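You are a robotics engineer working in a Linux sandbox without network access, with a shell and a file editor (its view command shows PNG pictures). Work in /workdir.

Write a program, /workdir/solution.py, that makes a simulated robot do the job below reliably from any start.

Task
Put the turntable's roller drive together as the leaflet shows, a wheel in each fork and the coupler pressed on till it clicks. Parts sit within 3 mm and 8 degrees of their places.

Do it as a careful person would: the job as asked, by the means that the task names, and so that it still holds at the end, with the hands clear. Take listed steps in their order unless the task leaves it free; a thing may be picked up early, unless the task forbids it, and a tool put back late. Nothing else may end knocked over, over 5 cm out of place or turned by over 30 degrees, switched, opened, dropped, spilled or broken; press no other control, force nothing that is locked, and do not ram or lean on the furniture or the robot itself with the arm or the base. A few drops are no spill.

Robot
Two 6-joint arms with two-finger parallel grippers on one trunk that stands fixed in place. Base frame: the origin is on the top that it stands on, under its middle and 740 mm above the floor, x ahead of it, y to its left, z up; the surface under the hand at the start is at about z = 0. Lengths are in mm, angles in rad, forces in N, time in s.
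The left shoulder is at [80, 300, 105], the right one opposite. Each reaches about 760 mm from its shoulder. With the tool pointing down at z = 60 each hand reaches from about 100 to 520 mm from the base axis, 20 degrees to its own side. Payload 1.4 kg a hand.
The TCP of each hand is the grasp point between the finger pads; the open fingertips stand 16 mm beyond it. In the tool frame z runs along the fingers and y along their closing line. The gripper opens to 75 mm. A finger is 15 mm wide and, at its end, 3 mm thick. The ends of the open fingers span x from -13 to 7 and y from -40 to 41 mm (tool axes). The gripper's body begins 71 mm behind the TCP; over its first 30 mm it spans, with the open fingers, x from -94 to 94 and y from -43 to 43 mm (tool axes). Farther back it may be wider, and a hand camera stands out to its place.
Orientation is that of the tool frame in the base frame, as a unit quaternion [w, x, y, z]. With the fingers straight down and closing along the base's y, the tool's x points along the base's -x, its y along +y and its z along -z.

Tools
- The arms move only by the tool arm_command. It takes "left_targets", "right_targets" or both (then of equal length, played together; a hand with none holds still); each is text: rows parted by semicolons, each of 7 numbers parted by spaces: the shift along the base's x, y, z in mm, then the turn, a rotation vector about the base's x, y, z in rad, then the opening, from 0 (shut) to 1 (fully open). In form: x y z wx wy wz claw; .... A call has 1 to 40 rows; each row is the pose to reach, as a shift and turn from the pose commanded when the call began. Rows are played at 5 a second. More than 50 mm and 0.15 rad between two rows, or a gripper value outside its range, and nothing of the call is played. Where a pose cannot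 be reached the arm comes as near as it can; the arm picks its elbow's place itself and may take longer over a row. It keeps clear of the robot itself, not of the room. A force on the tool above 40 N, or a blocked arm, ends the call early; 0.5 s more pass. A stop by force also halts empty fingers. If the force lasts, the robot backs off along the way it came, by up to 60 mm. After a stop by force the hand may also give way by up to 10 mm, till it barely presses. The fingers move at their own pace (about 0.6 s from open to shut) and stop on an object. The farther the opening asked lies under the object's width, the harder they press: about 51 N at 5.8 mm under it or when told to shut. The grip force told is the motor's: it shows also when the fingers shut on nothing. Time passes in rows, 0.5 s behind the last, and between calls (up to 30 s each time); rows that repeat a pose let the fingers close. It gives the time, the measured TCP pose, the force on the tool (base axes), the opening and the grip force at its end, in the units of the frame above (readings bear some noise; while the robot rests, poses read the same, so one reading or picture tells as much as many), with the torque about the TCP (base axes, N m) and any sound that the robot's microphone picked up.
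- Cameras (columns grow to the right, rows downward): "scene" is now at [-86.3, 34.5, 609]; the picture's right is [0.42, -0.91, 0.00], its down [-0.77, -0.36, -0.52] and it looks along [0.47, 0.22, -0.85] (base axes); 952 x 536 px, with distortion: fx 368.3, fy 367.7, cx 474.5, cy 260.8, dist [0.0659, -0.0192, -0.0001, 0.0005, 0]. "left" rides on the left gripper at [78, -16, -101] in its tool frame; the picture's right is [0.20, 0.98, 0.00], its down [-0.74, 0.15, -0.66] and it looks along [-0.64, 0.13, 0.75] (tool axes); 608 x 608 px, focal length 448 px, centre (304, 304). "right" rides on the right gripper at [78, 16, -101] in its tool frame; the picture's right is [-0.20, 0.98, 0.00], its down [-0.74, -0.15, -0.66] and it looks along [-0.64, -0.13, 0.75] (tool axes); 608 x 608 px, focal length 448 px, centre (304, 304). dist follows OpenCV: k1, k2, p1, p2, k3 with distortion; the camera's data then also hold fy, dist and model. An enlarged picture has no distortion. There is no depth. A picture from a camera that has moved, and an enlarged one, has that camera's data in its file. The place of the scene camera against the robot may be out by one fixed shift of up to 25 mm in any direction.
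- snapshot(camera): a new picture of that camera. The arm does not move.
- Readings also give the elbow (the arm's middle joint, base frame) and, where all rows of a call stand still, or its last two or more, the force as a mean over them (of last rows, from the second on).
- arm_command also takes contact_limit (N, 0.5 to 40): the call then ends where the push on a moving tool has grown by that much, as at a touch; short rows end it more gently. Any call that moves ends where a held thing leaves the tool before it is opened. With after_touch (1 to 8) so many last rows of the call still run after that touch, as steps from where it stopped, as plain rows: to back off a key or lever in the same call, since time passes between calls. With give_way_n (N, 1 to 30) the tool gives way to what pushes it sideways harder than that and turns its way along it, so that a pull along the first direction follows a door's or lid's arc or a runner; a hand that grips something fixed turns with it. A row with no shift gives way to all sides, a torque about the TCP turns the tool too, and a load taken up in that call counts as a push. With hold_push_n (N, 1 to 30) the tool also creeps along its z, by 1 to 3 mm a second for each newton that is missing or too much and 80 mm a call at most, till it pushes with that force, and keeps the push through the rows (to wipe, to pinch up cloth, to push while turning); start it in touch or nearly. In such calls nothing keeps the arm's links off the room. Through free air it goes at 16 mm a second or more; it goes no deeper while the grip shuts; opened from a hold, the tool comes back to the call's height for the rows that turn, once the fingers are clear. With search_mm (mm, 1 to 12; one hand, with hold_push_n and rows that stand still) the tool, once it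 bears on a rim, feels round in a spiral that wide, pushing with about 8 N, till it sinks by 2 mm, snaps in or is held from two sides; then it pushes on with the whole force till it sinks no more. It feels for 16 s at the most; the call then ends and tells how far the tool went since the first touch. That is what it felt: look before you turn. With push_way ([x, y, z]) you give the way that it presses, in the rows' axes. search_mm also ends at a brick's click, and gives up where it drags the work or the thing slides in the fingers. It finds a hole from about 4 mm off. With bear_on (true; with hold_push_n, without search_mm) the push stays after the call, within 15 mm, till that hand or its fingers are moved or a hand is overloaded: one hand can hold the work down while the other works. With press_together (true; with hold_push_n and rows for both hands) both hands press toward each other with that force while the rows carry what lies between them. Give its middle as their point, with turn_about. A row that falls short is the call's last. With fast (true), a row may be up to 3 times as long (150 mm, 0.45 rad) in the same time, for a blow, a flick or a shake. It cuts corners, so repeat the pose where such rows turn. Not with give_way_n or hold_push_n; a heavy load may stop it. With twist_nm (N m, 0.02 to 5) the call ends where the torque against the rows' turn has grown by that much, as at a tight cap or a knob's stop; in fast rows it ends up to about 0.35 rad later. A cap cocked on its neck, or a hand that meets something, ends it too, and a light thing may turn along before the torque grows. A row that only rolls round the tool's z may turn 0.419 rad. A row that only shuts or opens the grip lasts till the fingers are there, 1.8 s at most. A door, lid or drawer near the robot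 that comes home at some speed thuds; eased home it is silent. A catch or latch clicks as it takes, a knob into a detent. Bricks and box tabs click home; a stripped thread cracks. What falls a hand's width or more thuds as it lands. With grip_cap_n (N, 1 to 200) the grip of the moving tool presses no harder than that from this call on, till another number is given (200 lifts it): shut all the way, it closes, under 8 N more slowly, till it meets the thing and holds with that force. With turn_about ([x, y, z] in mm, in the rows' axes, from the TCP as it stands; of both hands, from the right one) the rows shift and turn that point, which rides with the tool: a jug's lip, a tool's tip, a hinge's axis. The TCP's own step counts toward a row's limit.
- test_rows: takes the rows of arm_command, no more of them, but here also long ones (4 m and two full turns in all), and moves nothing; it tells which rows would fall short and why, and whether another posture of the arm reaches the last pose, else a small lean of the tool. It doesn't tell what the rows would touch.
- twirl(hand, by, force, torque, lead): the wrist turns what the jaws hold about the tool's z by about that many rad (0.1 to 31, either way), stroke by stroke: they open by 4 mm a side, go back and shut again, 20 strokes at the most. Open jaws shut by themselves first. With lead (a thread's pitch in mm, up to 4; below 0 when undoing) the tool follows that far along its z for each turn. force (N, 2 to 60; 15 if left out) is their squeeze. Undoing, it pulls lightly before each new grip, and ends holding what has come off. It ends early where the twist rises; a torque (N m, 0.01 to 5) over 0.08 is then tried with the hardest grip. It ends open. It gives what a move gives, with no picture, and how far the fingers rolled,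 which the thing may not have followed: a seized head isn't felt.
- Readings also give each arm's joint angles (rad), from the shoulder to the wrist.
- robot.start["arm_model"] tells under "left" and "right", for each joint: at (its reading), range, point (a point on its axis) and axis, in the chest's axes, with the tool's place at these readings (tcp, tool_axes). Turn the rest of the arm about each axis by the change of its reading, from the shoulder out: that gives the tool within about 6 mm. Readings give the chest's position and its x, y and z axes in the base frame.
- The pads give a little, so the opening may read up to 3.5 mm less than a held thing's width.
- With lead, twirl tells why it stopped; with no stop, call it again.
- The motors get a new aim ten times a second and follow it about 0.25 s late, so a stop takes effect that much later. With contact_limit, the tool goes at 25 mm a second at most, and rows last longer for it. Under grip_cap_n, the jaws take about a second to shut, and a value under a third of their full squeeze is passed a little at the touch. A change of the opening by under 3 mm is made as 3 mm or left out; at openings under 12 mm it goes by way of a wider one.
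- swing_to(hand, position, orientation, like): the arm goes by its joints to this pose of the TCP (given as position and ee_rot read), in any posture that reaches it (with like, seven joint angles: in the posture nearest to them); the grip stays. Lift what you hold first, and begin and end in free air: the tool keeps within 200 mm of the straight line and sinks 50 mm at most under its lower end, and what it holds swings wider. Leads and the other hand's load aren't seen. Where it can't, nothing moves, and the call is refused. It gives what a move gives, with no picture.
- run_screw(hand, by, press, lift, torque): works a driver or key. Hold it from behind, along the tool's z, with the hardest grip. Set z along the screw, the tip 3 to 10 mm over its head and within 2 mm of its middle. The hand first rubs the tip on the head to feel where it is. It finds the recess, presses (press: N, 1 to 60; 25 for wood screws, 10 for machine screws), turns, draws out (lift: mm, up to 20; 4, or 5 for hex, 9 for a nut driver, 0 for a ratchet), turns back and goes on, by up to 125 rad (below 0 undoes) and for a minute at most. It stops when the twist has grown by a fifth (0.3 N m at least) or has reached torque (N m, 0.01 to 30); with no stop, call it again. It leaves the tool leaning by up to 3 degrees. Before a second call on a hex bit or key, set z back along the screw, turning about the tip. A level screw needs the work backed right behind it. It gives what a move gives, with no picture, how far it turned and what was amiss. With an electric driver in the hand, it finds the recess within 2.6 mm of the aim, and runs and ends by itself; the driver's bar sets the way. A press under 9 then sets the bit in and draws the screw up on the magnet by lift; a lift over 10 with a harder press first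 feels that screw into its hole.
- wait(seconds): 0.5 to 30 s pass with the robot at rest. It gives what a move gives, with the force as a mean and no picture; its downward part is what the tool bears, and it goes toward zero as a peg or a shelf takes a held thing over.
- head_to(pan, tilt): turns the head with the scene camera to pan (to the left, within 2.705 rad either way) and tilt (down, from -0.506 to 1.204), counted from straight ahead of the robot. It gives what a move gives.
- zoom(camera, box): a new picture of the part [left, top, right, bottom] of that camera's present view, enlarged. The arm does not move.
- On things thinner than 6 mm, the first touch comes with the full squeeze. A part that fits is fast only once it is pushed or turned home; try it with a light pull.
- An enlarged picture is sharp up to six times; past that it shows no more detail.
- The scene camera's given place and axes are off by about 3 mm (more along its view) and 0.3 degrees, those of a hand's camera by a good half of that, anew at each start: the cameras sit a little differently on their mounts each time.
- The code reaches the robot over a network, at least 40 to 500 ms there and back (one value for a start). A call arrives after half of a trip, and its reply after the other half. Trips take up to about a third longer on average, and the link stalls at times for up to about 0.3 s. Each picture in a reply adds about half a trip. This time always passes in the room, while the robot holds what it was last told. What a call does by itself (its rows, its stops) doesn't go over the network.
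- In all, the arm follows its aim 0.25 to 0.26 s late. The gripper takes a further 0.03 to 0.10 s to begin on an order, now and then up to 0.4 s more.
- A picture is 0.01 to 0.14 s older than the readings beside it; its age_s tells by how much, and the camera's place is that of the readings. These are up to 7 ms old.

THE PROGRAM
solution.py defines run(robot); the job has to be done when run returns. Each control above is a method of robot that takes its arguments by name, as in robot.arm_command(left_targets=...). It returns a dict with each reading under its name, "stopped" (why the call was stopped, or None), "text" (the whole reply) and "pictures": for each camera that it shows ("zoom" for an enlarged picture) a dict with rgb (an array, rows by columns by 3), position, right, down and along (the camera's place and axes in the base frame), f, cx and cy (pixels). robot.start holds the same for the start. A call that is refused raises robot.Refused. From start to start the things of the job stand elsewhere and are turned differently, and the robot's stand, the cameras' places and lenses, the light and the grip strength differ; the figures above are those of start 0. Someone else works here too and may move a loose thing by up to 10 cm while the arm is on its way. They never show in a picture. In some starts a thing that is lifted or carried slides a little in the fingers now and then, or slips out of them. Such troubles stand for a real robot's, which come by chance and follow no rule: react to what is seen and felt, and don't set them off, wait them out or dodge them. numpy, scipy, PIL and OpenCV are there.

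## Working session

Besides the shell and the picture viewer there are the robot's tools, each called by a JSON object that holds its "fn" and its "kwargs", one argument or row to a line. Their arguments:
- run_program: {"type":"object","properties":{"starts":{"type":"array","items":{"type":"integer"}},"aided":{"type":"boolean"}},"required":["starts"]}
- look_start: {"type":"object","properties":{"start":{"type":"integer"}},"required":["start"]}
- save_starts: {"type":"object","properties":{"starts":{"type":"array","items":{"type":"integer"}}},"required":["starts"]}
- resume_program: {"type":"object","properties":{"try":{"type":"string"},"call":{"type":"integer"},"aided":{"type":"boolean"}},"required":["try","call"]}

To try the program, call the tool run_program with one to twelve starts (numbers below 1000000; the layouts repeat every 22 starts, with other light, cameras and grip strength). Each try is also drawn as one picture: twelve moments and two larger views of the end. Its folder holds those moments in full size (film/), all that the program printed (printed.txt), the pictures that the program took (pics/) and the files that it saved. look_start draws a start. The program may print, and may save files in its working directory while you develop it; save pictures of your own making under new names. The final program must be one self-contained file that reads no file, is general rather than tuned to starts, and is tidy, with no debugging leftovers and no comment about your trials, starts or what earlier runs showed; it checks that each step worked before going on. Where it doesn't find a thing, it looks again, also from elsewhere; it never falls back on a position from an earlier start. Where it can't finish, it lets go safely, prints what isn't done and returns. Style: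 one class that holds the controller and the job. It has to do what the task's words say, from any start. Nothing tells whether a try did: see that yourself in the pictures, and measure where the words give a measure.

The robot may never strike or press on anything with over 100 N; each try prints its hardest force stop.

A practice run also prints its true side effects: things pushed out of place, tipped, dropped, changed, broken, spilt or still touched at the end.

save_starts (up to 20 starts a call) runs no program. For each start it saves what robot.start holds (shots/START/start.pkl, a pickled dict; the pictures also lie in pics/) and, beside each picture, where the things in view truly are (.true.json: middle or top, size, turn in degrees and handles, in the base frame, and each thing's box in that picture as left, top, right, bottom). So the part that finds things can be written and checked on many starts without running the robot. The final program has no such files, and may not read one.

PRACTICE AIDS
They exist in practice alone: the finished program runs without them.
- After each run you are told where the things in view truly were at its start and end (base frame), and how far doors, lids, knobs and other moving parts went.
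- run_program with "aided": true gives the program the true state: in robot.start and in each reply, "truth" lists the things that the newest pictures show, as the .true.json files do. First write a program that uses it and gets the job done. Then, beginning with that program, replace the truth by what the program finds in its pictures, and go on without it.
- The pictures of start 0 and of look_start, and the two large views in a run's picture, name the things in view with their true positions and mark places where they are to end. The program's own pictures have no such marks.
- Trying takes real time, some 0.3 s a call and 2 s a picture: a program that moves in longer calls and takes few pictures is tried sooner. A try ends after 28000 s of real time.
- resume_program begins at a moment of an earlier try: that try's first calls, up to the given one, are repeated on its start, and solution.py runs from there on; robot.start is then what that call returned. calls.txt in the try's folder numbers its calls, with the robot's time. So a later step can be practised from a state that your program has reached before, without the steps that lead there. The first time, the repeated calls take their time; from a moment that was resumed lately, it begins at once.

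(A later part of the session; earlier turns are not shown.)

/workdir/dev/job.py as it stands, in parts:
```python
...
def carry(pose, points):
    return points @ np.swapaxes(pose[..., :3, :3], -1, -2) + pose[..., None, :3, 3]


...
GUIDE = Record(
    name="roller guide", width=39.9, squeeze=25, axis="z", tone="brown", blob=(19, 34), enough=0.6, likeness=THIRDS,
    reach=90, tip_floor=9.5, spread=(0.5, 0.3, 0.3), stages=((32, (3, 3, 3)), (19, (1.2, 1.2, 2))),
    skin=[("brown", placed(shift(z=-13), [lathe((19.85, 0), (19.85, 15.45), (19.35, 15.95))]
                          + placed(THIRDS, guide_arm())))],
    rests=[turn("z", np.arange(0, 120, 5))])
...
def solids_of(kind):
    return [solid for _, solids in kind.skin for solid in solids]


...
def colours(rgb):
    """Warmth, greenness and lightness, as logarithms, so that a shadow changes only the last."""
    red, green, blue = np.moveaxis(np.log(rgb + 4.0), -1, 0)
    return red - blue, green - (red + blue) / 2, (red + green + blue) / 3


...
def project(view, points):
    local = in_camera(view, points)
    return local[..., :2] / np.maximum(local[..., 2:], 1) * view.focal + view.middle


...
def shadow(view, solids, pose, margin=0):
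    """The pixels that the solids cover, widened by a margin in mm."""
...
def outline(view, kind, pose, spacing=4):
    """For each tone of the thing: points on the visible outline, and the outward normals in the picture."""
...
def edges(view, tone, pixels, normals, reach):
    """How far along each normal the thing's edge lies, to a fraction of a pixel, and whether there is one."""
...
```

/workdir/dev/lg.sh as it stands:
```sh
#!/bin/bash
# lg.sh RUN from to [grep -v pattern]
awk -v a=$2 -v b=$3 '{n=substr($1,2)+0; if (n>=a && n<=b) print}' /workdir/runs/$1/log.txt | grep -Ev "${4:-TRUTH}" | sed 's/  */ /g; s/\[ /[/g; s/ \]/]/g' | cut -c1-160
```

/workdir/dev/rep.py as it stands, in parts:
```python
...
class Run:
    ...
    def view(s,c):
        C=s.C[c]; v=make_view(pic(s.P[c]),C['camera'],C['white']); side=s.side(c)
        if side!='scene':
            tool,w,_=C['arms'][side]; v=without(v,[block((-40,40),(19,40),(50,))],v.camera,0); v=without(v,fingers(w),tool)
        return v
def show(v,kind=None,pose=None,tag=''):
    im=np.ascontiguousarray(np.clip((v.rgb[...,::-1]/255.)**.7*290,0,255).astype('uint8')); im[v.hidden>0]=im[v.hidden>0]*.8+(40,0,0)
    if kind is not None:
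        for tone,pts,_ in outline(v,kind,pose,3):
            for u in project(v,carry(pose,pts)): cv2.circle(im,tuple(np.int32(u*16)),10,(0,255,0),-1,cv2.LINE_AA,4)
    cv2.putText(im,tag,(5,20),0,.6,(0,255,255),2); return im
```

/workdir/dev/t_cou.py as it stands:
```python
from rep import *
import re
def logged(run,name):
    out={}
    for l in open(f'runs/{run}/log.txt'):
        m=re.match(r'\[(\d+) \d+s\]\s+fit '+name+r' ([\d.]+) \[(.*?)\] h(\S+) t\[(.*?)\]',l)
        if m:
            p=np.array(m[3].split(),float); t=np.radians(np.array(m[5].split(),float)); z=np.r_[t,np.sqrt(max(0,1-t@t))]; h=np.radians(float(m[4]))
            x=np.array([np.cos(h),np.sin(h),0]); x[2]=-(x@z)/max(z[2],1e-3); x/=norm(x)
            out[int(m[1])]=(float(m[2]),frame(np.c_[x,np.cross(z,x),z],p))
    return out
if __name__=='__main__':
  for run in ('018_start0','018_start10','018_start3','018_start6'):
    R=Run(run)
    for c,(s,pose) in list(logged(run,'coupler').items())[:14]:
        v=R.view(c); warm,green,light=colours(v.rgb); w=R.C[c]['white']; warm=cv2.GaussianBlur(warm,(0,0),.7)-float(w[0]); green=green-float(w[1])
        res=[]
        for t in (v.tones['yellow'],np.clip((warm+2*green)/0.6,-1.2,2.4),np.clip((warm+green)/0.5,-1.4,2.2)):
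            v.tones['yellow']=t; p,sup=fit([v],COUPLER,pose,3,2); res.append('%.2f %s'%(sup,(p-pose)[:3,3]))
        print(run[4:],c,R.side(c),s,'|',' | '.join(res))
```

```bash
cd /workdir; dev/lg.sh 027_start124 375 520 'XXX' | cut -c1-170 | grep -v "follow\|ease" | head -170
```

```text
[375 486s] !! TROUBLE in grip the coupler slipped out of the fingers
[375 486s] withdraw
[375 486s] fetch coupler 
[375 486s] find coupler
[376 486s] TRUTH pli[353, 203, 30]-93/0 gui[346, 218, 42]26/0 whe[433, 198, 45]177/0 whe[308, 136, 45]57/0 whe[317, 275, 45]116/18 cou[341, 151, 46]178/161
[377 486s] fit coupler 0.68 [337.86 147.64 43.38] h175.8 t[-16.78 -0.27] moved [1.61 -1.36 -1.42] [-0.87 17.01 -3.94]
[377 486s] fit coupler 0.68 [337.88 147.63 43.34] h175.9 t[-16.73 -0.25] moved [0.09 1.01 3.01] [-0.84 16.96 -3.87]
[377 486s] fit coupler 0.69 [337.89 147.62 43.3] h176.1 t[-16.66 -0.25] moved [3.18 -3.01 -5.97] [-0.8 16.89 -3.68]
[377 486s] park right
[377 486s] bother left 864.3
[377 486s] bother right inf
[377 486s] pick left coupler 
[378 490s] grip left 47 -> 47.1 0.0
[381 494s] visit left lean 43 q [0.64 -0.3 2.27 0.5 1.94 0.46]
[382 494s] TRUTH pli[353, 203, 30]-93/0 gui[346, 218, 42]26/0 whe[433, 198, 45]177/0 whe[308, 136, 45]57/0 whe[317, 275, 45]116/18 cou[341, 151, 46]178/161
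[383 494s] fit coupler 0.30 [338.51 146.18 44.04] h36.5 t[18.22 -0.29] moved [-5.99 -1.32 3.04] [1.11 18.52 5.]
[383 494s] fit coupler 0.31 [338.52 146.22 44.04] h31.8 t[18.24 -0.06] moved [-10.22 -1.41 5.69] [0.12 18.56 0.4]
[383 494s] fit coupler 0.56 [339.25 146.14 46.98] h178.6 t[-16.94 1.65] moved [-1.24 0. 4.84] [1.44 17.22 -1.57]
[383 494s] fit coupler 0.62 [339.33 146.14 47.3] h178.0 t[-18.28 1.65] moved [-6.14 -0.87 7.8] [1.34 18.63 -2.1]
[383 494s] fit coupler 0.65 [339.32 146.14 47.33] h-65.0 t[-18.34 1.56] moved [-11.89 0.49 10.48] [3.44 18.45 11.26]
[385 498s] visit left lean 41 q [0.65 -0.24 2.23 0.54 1.95 0.46]
[385 498s] descend left 
[386 498s] fit coupler 0.68 [339.5 146.45 47.21] h-64.3 t[-18.38 1.63] moved [0.18 0.31 -0.12] [0.29 0.03 0.67]
[386 498s] AIM [-30.95 1.62 34.72] [-0.11 0.45 -0.5]
[388 499s] fit coupler 0.70 [339.06 145.54 47.37] h-64.9 t[-18.51 1.46] moved [-0.44 -0.91 0.16] [-0.36 0.16 -0.54]
[388 499s] AIM [-14.33 1.76 15.98] [0.72 -0.05 0.47]
[390 501s] fit coupler 0.47 [340.28 146.54 47.27] h-66.2 t[-19.58 1.22] moved [1.22 1. -0.1] [-0.62 1.16 -1.05]
[390 501s] AIM [0.97 -0.08 1.88] [0.79 -0.91 1.24]
[393 505s] fit coupler 0.52 [342.95 145.01 47.55] h-64.8 t[-20.11 1.04] moved [2.67 -1.53 0.28] [0.34 0.53 1.44]
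[393 505s] AIM [0.94 0.36 1.84] [-0.41 -0.8 -1.56]
[396 509s] fit coupler 0.50 [342.85 145.62 46.56] h-64.5 t[-17.64 0.64] moved [-0.11 0.61 -0.99] [-0.45 -2.62 -0.06]
[396 509s] AIM [0.2 0.94 0.31] [0.64 2.69 0.27]
[397 511s] grip left 0 -> 33.1 41.6
[399 512s] fit coupler 0.82 [339.16 147.49 85.84] h-66.6 t[-16.38 1.29] moved [-2.85 0.65 0.63] [-0.21 -1.75 -2.09]
[399 512s] fit coupler 0.86 [338.9 146.81 85.92] h-62.0 t[-16.27 1.58] moved [-3.11 -0.02 0.71] [1.46 -1.96 2.27]
[399 512s] held [2.14 0.5 9.5] [-118.6 -71.97 62.53] skew 124.5
[399 512s] set_down left
[401 514s] TRUTH pli[353, 203, 30]-93/0 gui[346, 218, 42]26/0 whe[433, 197, 45]176/30 whe[308, 137, 45]56/2 whe[319, 276, 45]116/72 cou[341, 152, 84]-179/164
[403 516s] TRUTH pli[353, 203, 30]-93/0 gui[346, 218, 42]26/0 whe[433, 197, 45]176/30 whe[308, 137, 45]56/2 whe[319, 276, 45]116/72 cou[341, 152, 84]-179/164
[405 518s] visit left lean 39 q [0.63 -0.21 2.22 0.53 1.93 0.47]
[408 522s] grip left 44 -> 44.1 0.0
[409 524s] park left
[411 528s] find coupler
[412 528s] TRUTH pli[353, 203, 30]-93/0 gui[346, 218, 42]25/0 whe[433, 195, 45]175/30 whe[307, 137, 45]55/6 whe[320, 276, 45]115/72 cou[341, 152, 46]-179/162
[412 528s] park right 15
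[414 530s] TRUTH pli[353, 203, 30]-93/0 gui[346, 218, 42]25/0 whe[433, 195, 45]175/30 whe[307, 137, 45]55/6 whe[320, 276, 45]115/72 cou[341, 152, 46]-179/162
[415 530s] fit coupler 0.30 [350.97 152.25 31.94] h77.2 t[4.16 -2.73] moved [1.21 0.55 -1.32] [2.82 4.12 2.26]
[415 530s] fit coupler 0.34 [345. 150.17 39.39] h79.0 t[4.45 -2.53] moved [8.77 3.12 -9.36] [2.7 4.37 4.09]
[415 530s] fit coupler 0.37 [346.02 150.58 37.09] h70.9 t[-0.25 -3.56] moved [6.78 2.56 -7.78] [3.53 -0.59 10.97]
[415 530s] fit coupler 0.81 [342.11 149.21 42.11] h-178.9 t[-15.16 0.13] moved [-5.42 -1.97 8.92] [0.27 15.34 1.04]
[415 530s] park right
[415 530s] bother left 870.9
[415 530s] bother right 871.1
[415 530s] pick left coupler 
[416 532s] grip left 47 -> 46.7 0.1
[418 538s] visit left lean 45 q [0.7 -0.27 2.26 0.52 2.05 0.55]
[419 538s] TRUTH pli[353, 203, 30]-93/0 gui[346, 218, 42]25/0 whe[433, 195, 45]175/30 whe[307, 137, 45]55/6 whe[320, 276, 45]115/72 cou[341, 152, 46]-179/162
[420 538s] fit coupler 0.32 [344.1 148.21 45.48] h116.3 t[3.2 2.52] moved [-7.9 -0.04 4.48] [-2.19 3.44 11.23]
[420 538s] fit coupler 0.32 [341.9 148.43 46.14] h-2.5 t[6.73 1.95] moved [-5.83 -1.44 2.62] [-2.1 6.7 -2.42]
[420 538s] fit coupler 0.33 [341.82 148.42 46.17] h-2.0 t[6.66 1.7] moved [4.15 0.53 -2.37] [-1.81 6.64 -1.87]
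[420 538s] fit coupler 0.72 [340.67 148.11 47.95] h-62.2 t[-17.33 0.67] moved [-3.61 -0.76 5.66] [2.83 17.43 13.91]
[420 538s] fit coupler 0.73 [340.6 148.12 47.99] h179.2 t[-17.37 0.66] moved [-7.96 -2.13 8.22] [0.53 17.65 -0.9]
[422 541s] visit left lean 42 q [0.66 -0.25 2.23 0.54 1.99 0.51]
[422 541s] descend left 
[423 541s] fit coupler 0.74 [340.83 149.31 47.24] h179.3 t[-17.33 0.78] moved [0.23 1.19 -0.75] [0.15 -0.04 0.06]
[423 541s] AIM [-31.55 0.03 36.51] [-0.02 0.59 0.15]
[425 543s] fit coupler 0.55 [340.3 148.99 47.13] h179.0 t[-18.53 0.41] moved [-0.53 -0.31 -0.12] [-0.42 1.26 -0.08]
[425 543s] AIM [-15.51 1.41 16.3] [0.68 -0.91 0.2]
[427 544s] fit coupler 0.42 [342.91 148.11 46.46] h178.5 t[-19.92 -0.38] moved [2.62 -0.88 -0.67] [-0.91 1.47 -0.19]
[427 544s] AIM [0.69 0.08 3.02] [0.73 -1.59 0.11]
[430 549s] fit coupler 0.54 [344.29 146.94 47.61] h179.9 t[-21.13 -0.69] moved [1.38 -1.17 1.15] [0.18 1.31 1.34]
[430 549s] AIM [-1.62 -0.29 0.89] [-0.74 -1.68 -1.44]
[433 553s] fit coupler 0.54 [342.57 146.93 46.25] h-179.6 t[-16.72 -0.47] moved [-1.72 -0.01 -1.36] [0.35 -4.68 0.33]
[433 553s] AIM [-0.68 -0.01 -0.45] [-0.02 4.84 -0.3]
[435 554s] fit coupler 0.26 [338.32 144.71 46.52] h-173.8 t[-6.71 3.34] moved [-4.25 -2.22 0.27] [4.94 -10.36 4.96]
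[435 554s] !! TROUBLE in descend the coupler is no longer where it was seen
[435 554s] withdraw
[436 556s] fetch coupler 
[436 556s] find coupler
[437 556s] TRUTH pli[353, 203, 30]-93/0 gui[346, 218, 42]23/0 whe[433, 194, 45]173/60 whe[305, 139, 45]54/18 whe[321, 277, 45]114/112 cou[340, 150, 44]-176/178
[438 556s] fit coupler 0.32 [338.8 146.58 46.65] h7.0 t[-0.5 -1.94] moved [-0.84 0.01 0.66] [1.97 -0.37 -7.99]
[438 556s] fit coupler 0.32 [338.79 146.58 46.65] h7.1 t[-0.51 -1.99] moved [-10.96 -2.42 5.65] [2.02 -0.37 -7.89]
[438 556s] fit coupler 0.55 [338.66 146.64 43.86] h-77.9 t[-0.26 1.75] moved [-2.65 -0.57 1.56] [1.74 0.31 -2.9]
[438 556s] fit coupler 0.55 [338.67 146.64 43.86] h-77.8 t[-0.29 1.75] moved [0.92 -0.11 -0.94] [1.74 0.34 -2.82]
[438 556s] fit coupler 0.56 [338.66 146.64 43.86] h-78.0 t[-0.28 1.73] moved [-2.65 -0.57 1.56] [1.76 0.09 11.98]
[438 556s] fit coupler 0.57 [338.63 146.66 43.81] h171.6 t[0.06 1.9] moved [-3.43 -0.55 1.51] [1.9 0.08 -8.37]
[438 556s] fit coupler 0.58 [338.59 146.63 43.79] h-177.4 t[0.26 1.89] moved [0.84 -0.12 -1.01] [1.88 -0.3 2.59]
[438 556s] park right
[438 556s] bother left 1059.9
[438 556s] bother right inf
[438 556s] pick left coupler 
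[439 559s] grip left 47 -> 46.7 0.1
[442 570s] visit left lean 43 q [0.23 -0.03 2.02 0.91 0.86 -1.2]
[443 570s] TRUTH pli[353, 203, 30]-93/0 gui[346, 218, 42]23/0 whe[433, 194, 45]173/60 whe[305, 139, 45]54/18 whe[321, 277, 45]114/112 cou[340, 150, 44]-176/178
[444 570s] fit coupler 0.34 [339.05 143.5 45.85] h42.8 t[0.65 1.25] moved [0.01 0.16 0.02] [-1.27 0.63 -2.21]
[444 570s] fit coupler 0.36 [339.04 143.58 45.91] h33.7 t[0.97 1.27] moved [0.86 -3.3 -2.34] [-1.24 1.01 3.68]
[444 570s] fit coupler 0.66 [339.01 143.41 42.87] h-177.2 t[-0.53 -0.88] moved [-0.35 0.96 0.49] [-0.87 0.55 2.76]
[444 570s] fit coupler 0.67 [339.01 143.39 42.86] h-177.3 t[-0.57 -0.9] moved [0.51 -2.61 -1.94] [-0.88 0.59 2.71]
[444 570s] fit coupler 0.68 [339.01 143.44 42.88] h-177.2 t[-0.52 -0.9] moved [-1.31 11.82 5.33] [-0.88 0.54 2.77]
[444 570s] fit coupler 0.69 [339.01 143.44 42.88] h-177.3 t[-0.54 -0.89] moved [-0.35 0.98 0.5] [-0.94 0.45 -12.34]
[447 587s] visit left lean 44 q [0.8 0.24 1.74 1.32 2.33 1.77]
[448 587s] TRUTH pli[353, 203, 30]-93/0 gui[346, 218, 42]23/0 whe[433, 194, 45]173/60 whe[305, 139, 45]54/18 whe[321, 277, 45]114/112 cou[340, 150, 44]-176/178
[449 587s] fit coupler 0.28 [335.98 147.25 45.75] h5.5 t[1.3 -2.88] moved [0.56 0. 0.41] [2.95 1.16 5.48]
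[449 587s] fit coupler 0.29 [335.91 147.15 45.85] h5.1 t[1.12 -2.91] moved [2.03 2.29 -1.67] [2.96 1. 5.07]
[449 587s] fit coupler 0.29 [335.91 147.13 45.77] h7.9 t[2.07 -3.01] moved [2.03 3.02 -1.74] [2.88 2.26 -7.11]
[449 587s] fit coupler 0.72 [335.79 147.13 43.04] h-177.4 t[-1.32 3.28] moved [1.79 2.63 -1.76] [3.31 1.24 2.61]
[449 587s] fit coupler 0.73 [335.8 147.14 43.03] h-177.4 t[-1.31 3.28] moved [-0.49 -1.24 0.41] [3.32 1.24 2.57]
[449 587s] fit coupler 0.73 [335.81 147.16 43.03] h-177.4 t[-1.33 3.31] moved [1.81 2.66 -1.77] [3.15 1.68 -12.39]
[452 604s] visit left lean 42 q [0.24 -0.01 1.99 0.93 0.87 -1.18]
[453 604s] TRUTH pli[353, 203, 30]-93/0 gui[346, 218, 42]23/0 whe[433, 194, 45]173/60 whe[305, 139, 45]54/18 whe[321, 277, 45]114/112 cou[340, 150, 44]-176/178
[454 604s] fit coupler 0.28 [338.91 143.22 45.11] h6.3 t[1.77 -2.25] moved [-0.34 6.97 4.11] [2.35 1.65 6.26]
[454 604s] fit coupler 0.34 [338.94 142.95 45.57] h11.5 t[1.56 1.49] moved [-0.06 -0.34 -0.33] [-1.33 1.71 11.51]
[454 604s] fit coupler 0.65 [338.87 143.07 42.76] h-176.7 t[-0.5 -0.97] moved [0.24 0.59 0.41] [-0.95 0.53 3.29]
[454 604s] fit coupler 0.66 [338.87 143.04 42.74] h-176.4 t[-0.51 -0.99] moved [0.37 -2.96 -2.06] [-0.97 0.54 3.65]
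[454 604s] fit coupler 0.67 [338.87 143.05 42.75] h-176.7 t[-0.48 -0.96] moved [-1.38 7.09 2.85] [-0.95 0.51 3.28]
[456 607s] visit left lean 46 q [0.22 -0.02 2.03 0.87 0.81 -1.19]
[456 607s] descend left 
[457 607s] fit coupler 0.62 [339.72 144.54 43.42] h-177.2 t[-0.4 -0.71] moved [0.85 1.48 0.67] [0.25 -0.09 -0.52]
[457 607s] AIM [-35.05 -1.95 33.48] [0.03 0.27 0.55]
[459 609s] fit coupler 0.43 [338.68 143.8 43.02] h-174.1 t[-0.88 1.29] moved [-1.04 -0.73 -0.4] [2.04 0.46 3.14]
[459 609s] AIM [-13.22 -0.06 16.36] [-2.01 0.19 -2.84]
[461 610s] fit coupler 0.46 [338.29 141.66 43.27] h-174.5 t[-0.94 1.28] moved [-0.39 -2.15 0.25] [-0.02 0.07 -0.41]
[461 610s] AIM [-11.41 -0.75 16.04] [0.06 0.54 0.53]
[465 617s] fit coupler 0.34 [330.37 152.74 45.67] h177.5 t[4.25 4.15] moved [-7.92 11.08 2.4] [3.11 -4.82 -7.91]
[465 617s] !! TROUBLE in descend the coupler is no longer where it was seen
[465 617s] withdraw
[466 619s] fetch coupler 
[466 619s] find coupler
[467 619s] TRUTH pli[353, 203, 30]-93/0 gui[345, 217, 42]27/0 whe[433, 199, 45]177/55 whe[310, 135, 45]57/8 whe[316, 273, 45]118/126 cou[345, 149, 44]-171/178
[468 619s] fit coupler 0.26 [342.89 141.53 45.88] h44.0 t[-0.04 3.25] moved [-0.13 1.3 0.07] [-3.25 -0.06 -0.96]
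[468 619s] fit coupler 0.27 [342.9 141.48 45.85] h43.4 t[-0.08 3.34] moved [0.99 -3. -2.36] [-3.34 -0.12 -1.6]
[468 619s] fit coupler 0.27 [342.89 141.52 45.89] h44.0 t[-0.04 3.21] moved [-1.24 5.53 2.48] [-3.21 -0.07 -0.99]
[468 619s] fit coupler 0.28 [342.87 141.6 46.02] h44.9 t[-0.11 2.56] moved [-1.63 11.35 5.02] [-2.56 -0.11 -0.03]
[468 619s] fit coupler 0.30 [342.87 141.67 46.4] h107.8 t[0.49 1.11] moved [-0.15 1.44 0.59] [-1.1 0.51 2.75]
[468 619s] fit coupler 0.64 [342.9 141.41 43.26] h-171.6 t[-0.51 -0.76] moved [0.65 -2.34 -1.54] [-0.79 0.47 -6.6]
[468 619s] fit coupler 0.67 [342.89 141.4 43.26] h-171.8 t[-0.49 -0.73] moved [-0.47 1.14 0.87] [-0.76 0.45 -6.79]
[468 619s] park right
[468 619s] bother left 1061.0
[468 619s] bother right inf
[468 619s] pick left coupler 
[469 622s] grip left 47 -> 46.7 0.1
[471 630s] visit left lean 44 q [0.8 0.09 1.9 1.06 2.33 1.42]
[472 630s] TRUTH pli[353, 203, 30]-93/0 gui[345, 217, 42]27/0 whe[433, 199, 45]177/55 whe[310, 135, 45]57/8 whe[316, 273, 45]118/126 cou[345, 149, 44]-171/178
[473 630s] fit coupler 0.30 [340.52 145.2 45.7] h5.9 t[0.28 -3.4] moved [0.7 0.23 -0.02] [3.41 0.1 5.88]
[473 630s] fit coupler 0.31 [340.44 145.15 45.77] h3.3 t[0.14 -3.28] moved [-6.31 -5.35 4.77] [3.29 0.04 3.33]
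[473 630s] fit coupler 0.34 [340.43 145.11 45.76] h39.7 t[0.7 -3.38] moved [0.6 0.14 0.03] [3.48 -0.04 24.71]
[473 630s] fit coupler 0.35 [340.5 145.16 45.71] h42.4 t[0.82 -3.52] moved [-3.17 -2.94 2.35] [3.6 0.43 12.49]
[473 630s] fit coupler 0.67 [340.25 145.16 42.86] h-171.2 t[-0.86 3.23] moved [2.5 2.16 -1.94] [3.29 0.61 8.77]
[476 646s] visit left lean 42 q [0.26 -0.05 2.05 0.82 0.91 -1.04]
[477 646s] TRUTH pli[353, 203, 30]-93/0 gui[345, 217, 42]27/0 whe[433, 199, 45]177/55 whe[310, 135, 45]57/8 whe[316, 273, 45]118/126 cou[345, 149, 44]-171/178
[478 646s] fit coupler 0.27 [344.14 142.82 45.61] h46.8 t[-0.36 3.18] moved [0.06 0.54 -0.31] [-3.18 -0.31 1.88]
[478 646s] fit coupler 0.27 [344.15 142.8 45.61] h46.5 t[-0.36 3.15] moved [-1.27 4.66 2.15] [-3.15 -0.31 1.54]
[478 646s] fit coupler 0.28 [344.15 142.8 45.61] h46.9 t[-0.41 3.12] moved [-2.6 10.3 4.61] [-3.13 -0.35 1.99]
[478 646s] fit coupler 0.30 [344.15 142.8 45.63] h103.1 t[0.54 -1.27] moved [0.07 0.52 -0.3] [1.26 0.56 -1.92]
[478 646s] fit coupler 0.64 [344.16 142.62 42.99] h-171.7 t[-0.33 -0.91] moved [-0.17 0.76 0.65] [-0.93 0.27 -6.72]
[478 646s] fit coupler 0.65 [344.15 142.66 43.01] h-171.8 t[-0.31 -0.9] moved [1.15 -3.34 -1.79] [-0.91 0.26 -6.77]
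[478 646s] fit coupler 0.66 [344.14 142.7 43.03] h-171.8 t[-0.36 -0.89] moved [-1.53 6.48 3.15] [-0.86 0.42 8.16]
[478 646s] fit coupler 0.66 [344.15 142.67 43.01] h-171.8 t[-0.34 -0.91] moved [0.4 -2.58 -1.79] [-0.88 0.4 8.19]
[480 649s] visit left lean 46 q [0.22 -0.05 2.07 0.79 0.83 -1.06]
[480 649s] descend left 
[481 649s] fit coupler 0.59 [344.07 142.89 43.46] h-171.4 t[-0.57 -0.16] moved [-0.08 0.21 0.45] [0.75 0.24 0.4]
[481 649s] AIM [-35.34 -2.35 34.25] [-0.91 0.22 -0.39]
[485 655s] fit coupler 0.43 [343.63 140.26 42.83] h-169.8 t[-0.84 1.8] moved [-0.44 -2.62 -0.64] [1.98 0.25 1.62]
[485 655s] AIM [-10.67 -2.57 16.33] [-1.97 0.75 -1.61]
[487 656s] fit coupler 0.46 [342.36 140.95 43.72] h-170.4 t[-1.04 0.96] moved [-1.27 0.69 0.89] [-0.85 0.21 -0.58]
[487 656s] AIM [-14.15 -0.19 13.82] [0.94 0.13 0.43]
[491 662s] fit coupler 0.34 [342.72 141.03 44.36] h-178.6 t[-3.18 7.85] moved [0.36 0.07 0.64] [6.59 2.8 -8.45]
[491 662s] !! TROUBLE in descend the coupler is no longer where it was seen
[491 662s] withdraw
[492 664s] fetch coupler 
```

```bash
cd /workdir; . dev/env; cat dev/cat.py; python dev/cat.py 027_start124 4 427 435 457 459 465 485 487 491; dev/lg.sh 027_start124 455 520 'fit coupler 0.[23]' | sed -n '1,200p' | grep "follow\|ease\|held\|grip\|visit\|set_down\|NOT ALL" | head -60
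```

```text
import sys,cv2,numpy as np,glob
# usage: cat.py RUN cols name...   (names are overlay prefixes); writes dev/a.png
run,cols=sys.argv[1],int(sys.argv[2]); ims=[]
for n in sys.argv[3:]:
    for f in sorted(glob.glob(f'/workdir/runs/{run}/ov/{n.zfill(4) if n.isdigit() else n}*')):
        im=cv2.imread(f); im=cv2.resize(im,(int(im.shape[1]*608/im.shape[0]),608))
        ims+= [im[:,:608],im[:,608:]] if im.shape[1]==1216 else [im[:,(im.shape[1]-608)//2:][:,:608]]
while len(ims)%cols: ims.append(ims[0]*0)
cv2.imwrite('/workdir/dev/a.png',np.vstack([np.hstack(ims[i:i+cols]) for i in range(0,len(ims),cols)]))
[456 607s] follow l [338.16 143.93 91.9] err [-0.71 0.88 -0.85] dq [-0. 1. 1. 4. 4. -1.] F [3.2, -0.7, 1.0] w 46.7
[456 607s] visit left lean 46 q [0.22 -0.02 2.03 0.87 0.81 -1.19]
[458 609s] follow l [338.71 145.54 63.98] err [-1.01 1. -1.43] dq [-3. 4. 0. 5. -1. 3.] F [-0.5, 0.0, -0.1] w 46.7
[460 610s] follow l [337.55 144.41 62.76] err [-1.13 0.61 -2.26] dq [-2. 6. 2. 2. -2. 1.] F [1.2, -0.1, -0.5] w 46.7
[462 612s] follow l [339.46 140.01 49.55] err [1.17 -1.65 6.28] dq [2. -15. -6. 3. -3. 8.] F [0.1, 2.2, 4.8] w 47.1
[464 617s] ease l err [-0.47 3.09 2.59] dq [-5. -6. -2. -4. 6. 1.] trim [-1. 1. 1. 3. -0. 1.] F [-0.1, 1.3, 2.1]
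[466 619s] follow l [336.61 143.07 92.6] err [-4.65 -0.33 -2.82] dq [5. -2. 10. 5. 1. 4.] F [-1.4, 0.8, -1.5] w 46.7
[469 622s] grip left 47 -> 46.7 0.1
[471 630s] follow l [339.61 144.09 91.8] err [-2.47 -0.31 -3.24] dq [4. 6. 3. 4. -5. 1.] F [-0.4, -0.1, 1.4] w 46.7
[471 630s] visit left lean 44 q [0.8 0.09 1.9 1.06 2.33 1.42]
[476 646s] follow l [338.84 144.95 90.36] err [-1.41 -0.21 -2.49] dq [-0. 7. 2. 2. -4. 0.] F [-0.8, -0.7, 0.2] w 46.7
[476 646s] visit left lean 42 q [0.26 -0.05 2.05 0.82 0.91 -1.04]
[480 649s] follow l [342.35 141.9 92.69] err [-1.8 -0.77 -0.32] dq [2. -0. 2. 3. -4. 4.] F [-0.3, -0.6, 0.0] w 46.7
[480 649s] visit left lean 46 q [0.22 -0.05 2.07 0.79 0.83 -1.06]
[482 650s] follow l [340.5 143.58 62.64] err [-3.57 0.7 -2.82] dq [-2. 3. 6. 8. -5. -4.] F [0.2, 0.3, 1.8] w 46.7
[484 655s] ease l err [2.97 -3.28 -1.88] dq [-0. 5. 6. 5. -3. 1.] trim [1. 4. 2. 5. -3. 1.] F [-0.2, 0.3, -1.1]
[486 656s] follow l [342.57 140.36 63.49] err [-1.06 0.09 -1.34] dq [0. 4. 0. 4. -1. -3.] F [1.2, -0.2, -0.3] w 46.7
[488 658s] follow l [344.57 140.48 47.34] err [2.21 -0.47 3.62] dq [-2. -1. -12. 9. -5. -7.] F [-0.4, -0.2, 0.4] w 46.7
[490 662s] ease l err [0.22 0.05 -0.45] dq [3. -1. 2. -3. 4. -2.] trim [2. 2. -1. 2. -1. -0.] F [-0.3, -0.5, -0.5]
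[492 664s] follow l [340.32 140.67 90.35] err [-2.11 -0.14 -2.89] dq [2. -0. 11. -5. -0. 2.] F [0.2, -0.9, -0.9] w 46.7
[495 667s] grip left 47 -> 46.7 0.1
[497 673s] follow l [340.98 144.39 95.5] err [-0.78 -1.11 0.16] dq [3. -2. -1. -0. -3. 0.] F [-0.5, 1.1, 1.0] w 46.7
[497 673s] visit left lean 43 q [0.93 0.55 1.54 1.49 2.21 -0.87]
[501 683s] follow l [338.41 141.77 91.95] err [-0.88 -1.04 -1.74] dq [4. 10. -4. 5. -1. 0.] F [1.7, -0.3, 0.2] w 46.7
[501 683s] visit left lean 9 q [0.52 0.21 1.67 1.12 1.54 -0.1]
[505 686s] follow l [342.25 142.59 89.56] err [-1.28 -0.91 -1.1] dq [4. 3. 1. 2. -1. 0.] F [0.7, -1.4, -1.0] w 46.7
[505 686s] visit left lean 10 q [0.51 0.2 1.68 1.09 1.56 -0.04]
[507 687s] follow l [343.66 144.44 60.52] err [-0.73 -0.31 -2.48] dq [1. 9. -1. 2. -0. 4.] F [1.9, -0.4, 0.4] w 46.7
[509 689s] follow l [342.21 144.01 40.51] err [-1.22 -1.24 -0.34] dq [3. 3. -3. 4. -4. 1.] F [0.1, -0.4, 1.6] w 46.7
[511 691s] grip left 0 -> 32.7 41.2
[512 692s] follow l [339.38 145.1 78.39] err [-2.11 0.8 -3.03] dq [0. 3. 9. -2. -2. -1.] F [-0.2, 0.7, -0.7] w 32.7
[513 692s] held [-0.18 0.04 10.06] [-45.05 -166.47 3.79] skew 172.1
[513 692s] set_down left
[517 696s] !! TROUBLE in visit the left arm has no clear posture for its next step
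[518 697s] follow l [338.2 145.85 95.95] err [-1.18 0.75 -2.61] dq [0. 3. 7. -2. 0. -2.] F [0.5, -0.1, -0.7] w 32.7
[518 697s] set_down left
```

View /workdir/dev/a.png

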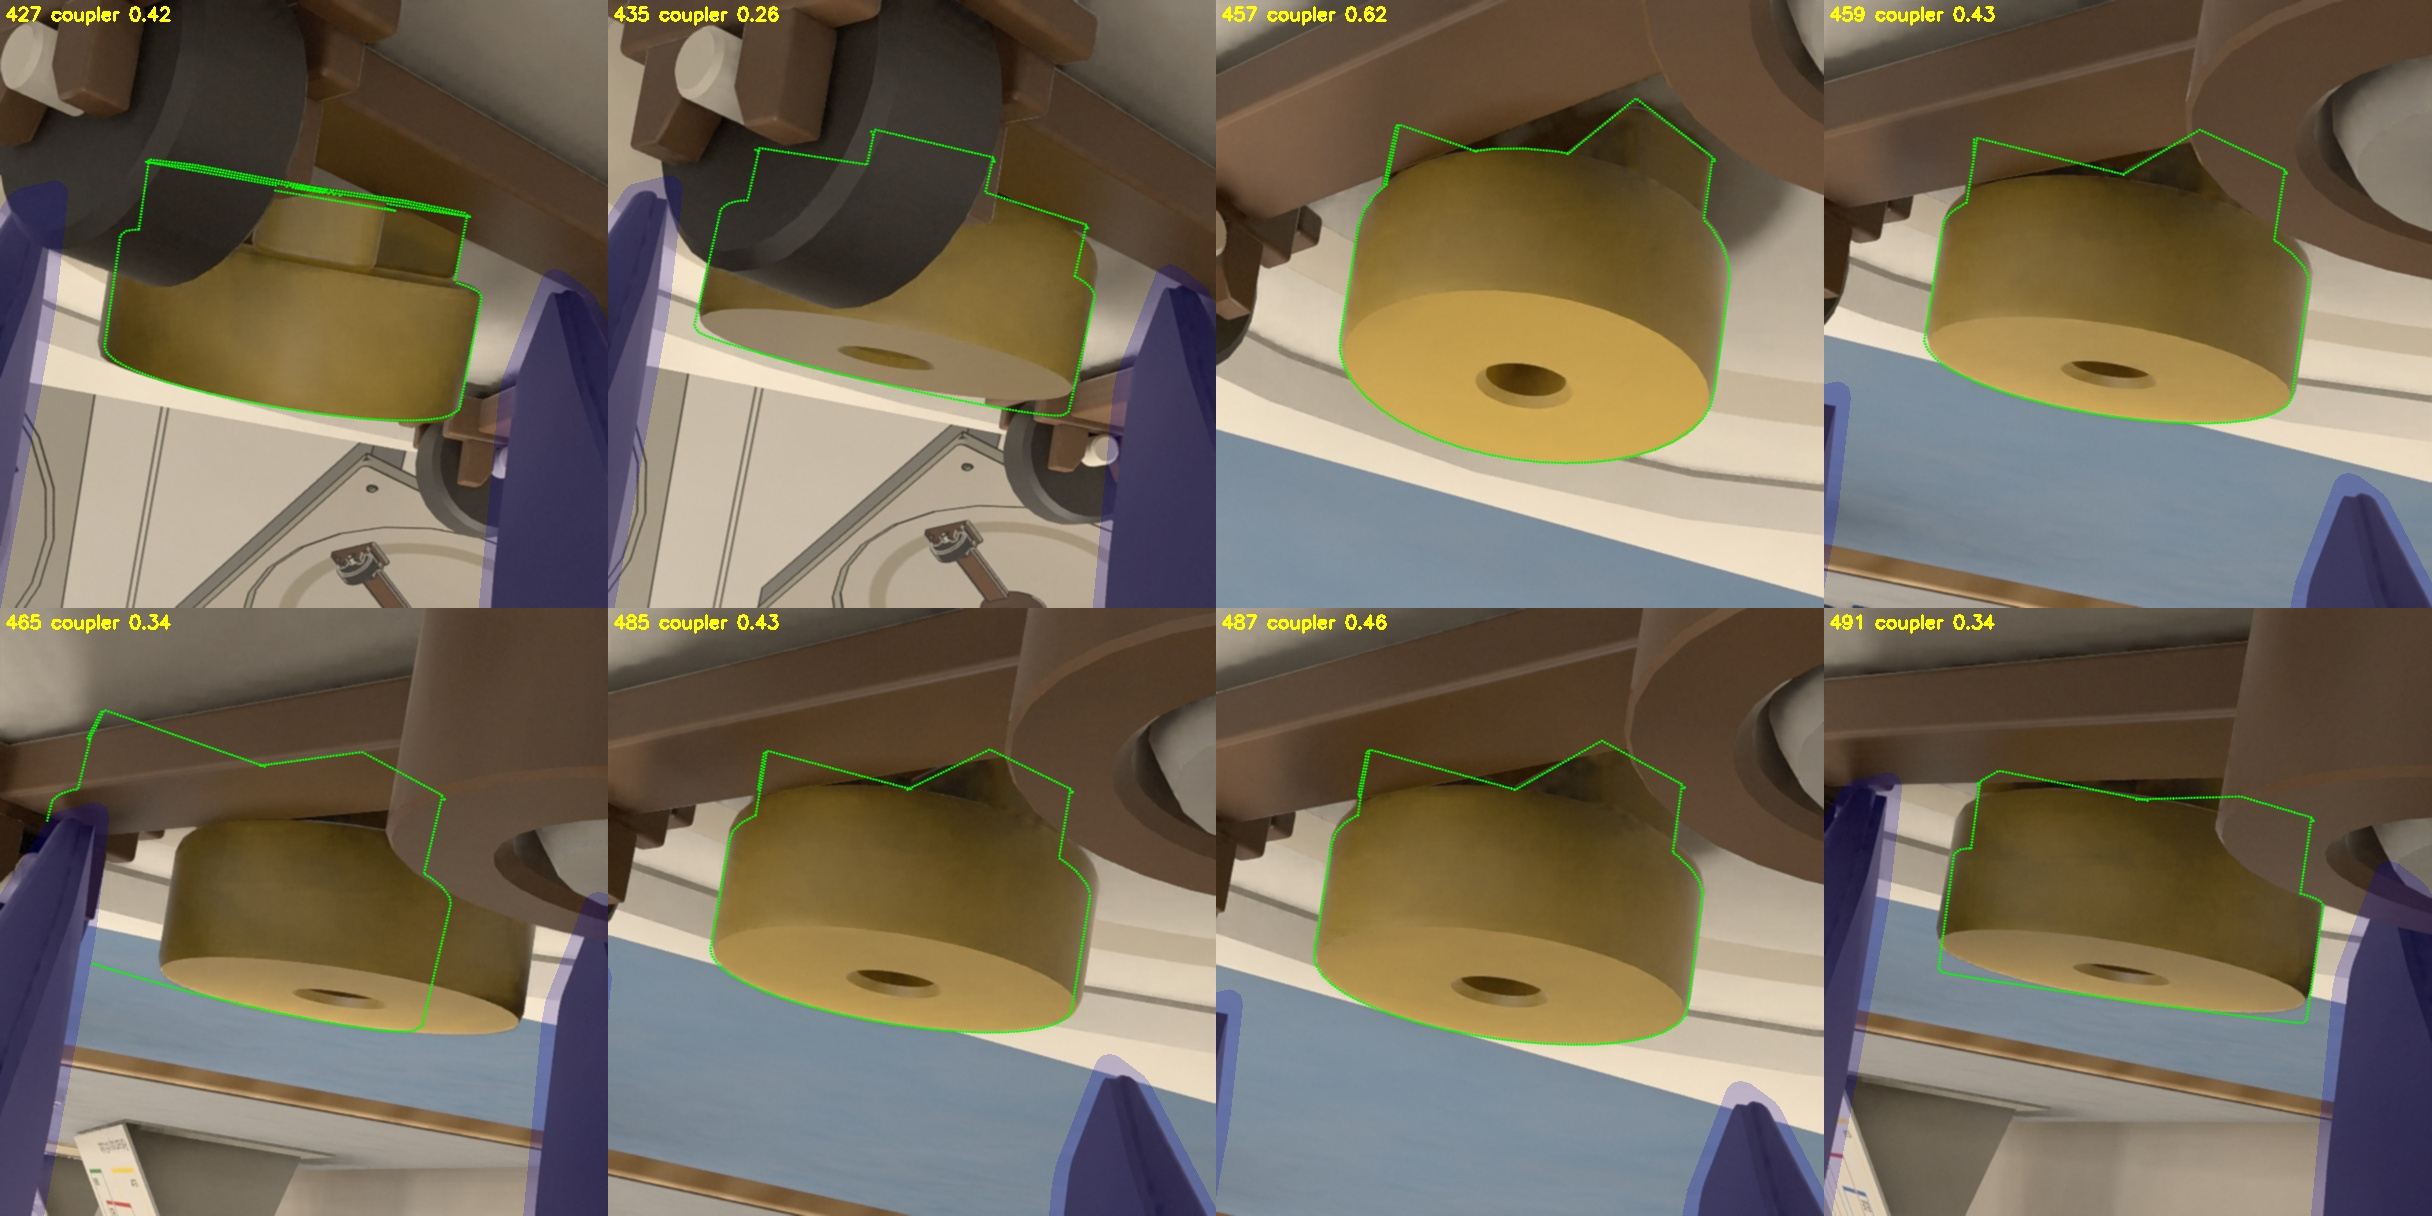

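```bash
cd /workdir; . dev/env; cat > dev/t_125.py <<'EOF'
from rep import *
from t_cou import logged
R=Run('027_start125'); L=logged('027_start125','guide')
print({c:round(s,2) for c,(s,p) in L.items()})
ims=[]
for c in (48,50,75,89):
    v=R.view(c); s,pose=L[c]
    im=show(v,None,None,str(c))
    for tone,pts,nor in outline(v,GUIDE,pose):
        px=project(v,carry(pose,pts)); off,good=edges(v,tone,px,nor,3)
        for u,g in zip(px,good): cv2.circle(im,tuple(np.int32(u*16)),16,(0,255,0) if g else (0,0,255),-1,cv2.LINE_AA,4)
    t=v.tones['brown']; 
    warm,green,light=colours(v.rgb); w=R.C[c]['white']
    m=shadow(v,solids_of(GUIDE),pose)>0; m&=v.hidden==0
    print(c,'in',np.percentile((warm-w[0])[m],[10,50,90]),np.percentile(light[m],[10,50,90]),np.percentile((green-w[1])[m],[10,50,90]),'out',np.percentile((warm-w[0])[~m&(v.hidden==0)],[10,50,90]),np.percentile(light[~m&(v.hidden==0)],[10,50,90]),np.percentile((green-w[1])[~m&(v.hidden==0)],[10,50,90]))
    g=cv2.cvtColor(np.clip((t[...,0]+.2)*150,0,255).astype('uint8'),cv2.COLOR_GRAY2BGR)
    ims.append(np.vstack([im,g]))
cv2.imwrite('dev/a.png',cv2.resize(np.hstack(ims),None,fx=.8,fy=.8,interpolation=cv2.INTER_AREA))
EOF
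python dev/t_125.py
```

```text
{}Traceback (most recent call last):
  File "/workdir/dev/t_125.py", line 7, in <module>
    v=R.view(c); s,pose=L[c]
                        ~^^^
KeyError: 48
```

View /workdir/dev/a.png

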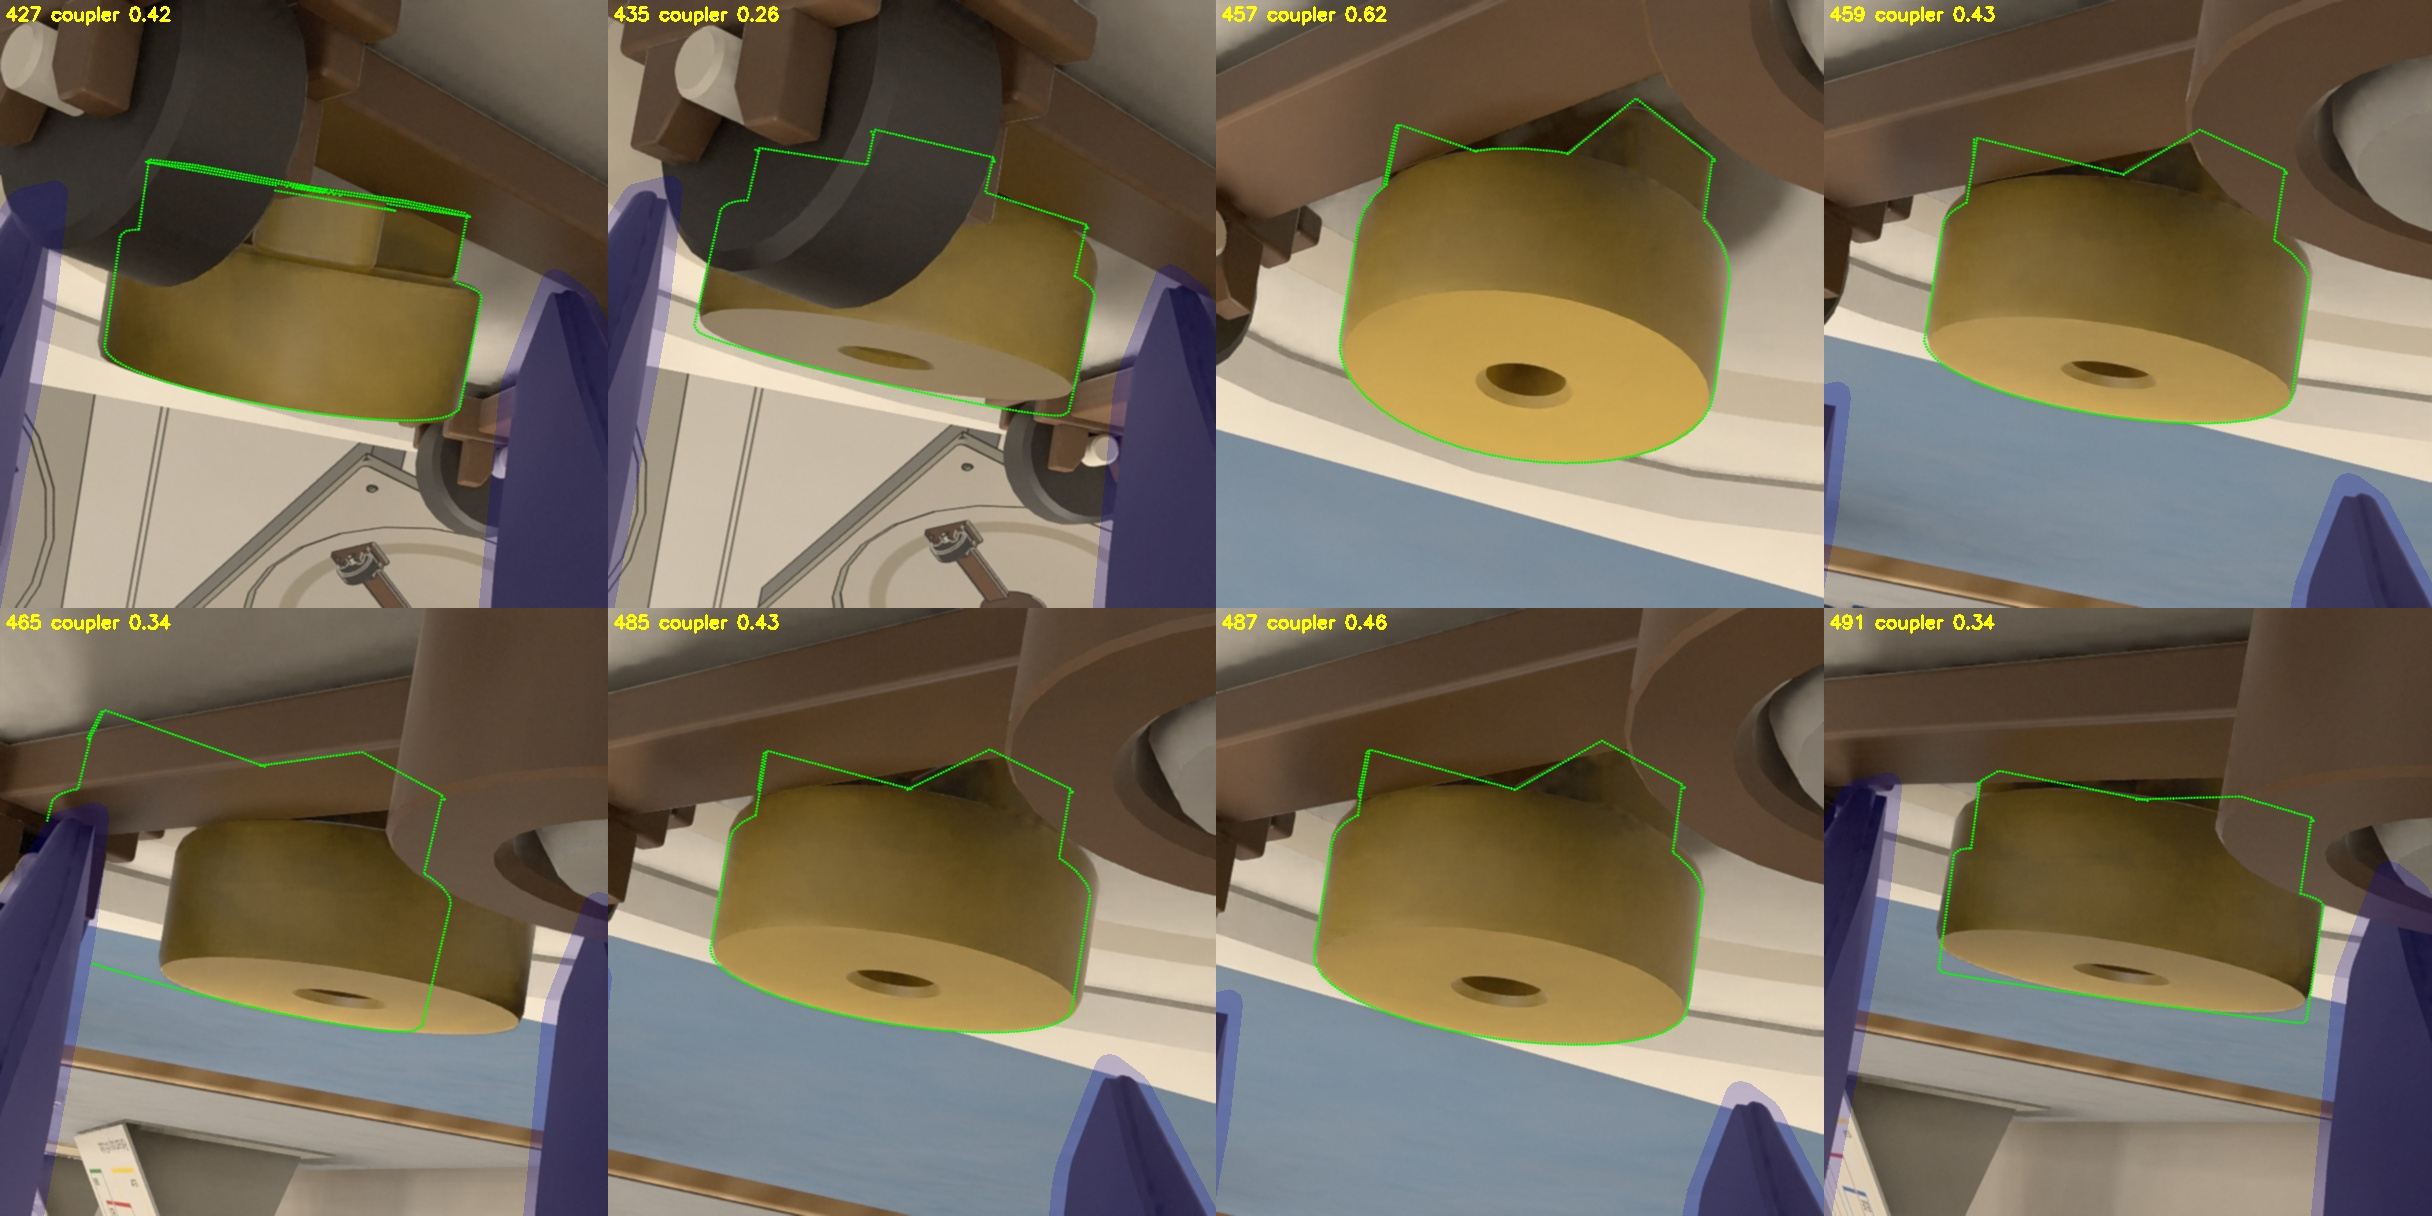

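```bash
cd /workdir; . dev/env; sed -i "s/'guide')/'roller guide')/" dev/t_125.py; python dev/t_125.py
```

```text
{36: 0.85, 41: 0.77, 45: 0.74, 48: 0.6, 50: 0.49, 54: 0.67, 59: 0.7, 62: 0.69, 64: 0.65, 68: 0.66, 72: 0.74, 75: 0.51, 79: 0.7, 84: 0.71, 87: 0.59, 89: 0.48, 93: 0.68, 98: 0.7, 101: 0.67, 103: 0.64, 107: 0.58, 110: 0.5, 114: 0.6, 135: 0.83, 140: 0.77, 143: 0.61, 145: 0.54, 149: 0.48, 153: 0.69, 158: 0.7, 161: 0.7, 165: 0.66, 169: 0.73, 172: 0.46, 176: 0.68, 189: 0.71, 192: 0.67, 194: 0.65, 198: 0.61, 201: 0.65, 204: 0.89, 219: 0.45, 220: 0.91, 225: 0.95, 228: 0.93, 230: 0.91, 232: 0.89, 235: 0.93, 239: 0.93, 242: 0.9, 247: 0.89, 255: 0.94}
48 in [-0.45  0.33  0.48] [3.42 4.03 4.34] [-0.05 -0.02 -0.  ] out [-0.58 -0.55 -0.51] [3.94 4.32 4.49] [-0.    0.01  0.02]
50 in [-0.48  0.38  0.54] [3.06 3.79 4.11] [-0.06 -0.02  0.01] out [-0.59 -0.56 -0.52] [3.74 4.21 4.36] [-0.    0.01  0.02]
75 in [-0.47  0.35  0.51] [3.04 3.92 4.24] [-0.07 -0.02  0.  ] out [-0.59 -0.55 -0.51] [3.76 4.36 4.5 ] [-0.    0.01  0.02]
89 in [-0.47  0.38  0.53] [3.07 3.8  4.13] [-0.07 -0.02  0.01] out [-0.59 -0.56 -0.52] [3.75 4.23 4.37] [-0.    0.01  0.02]
```

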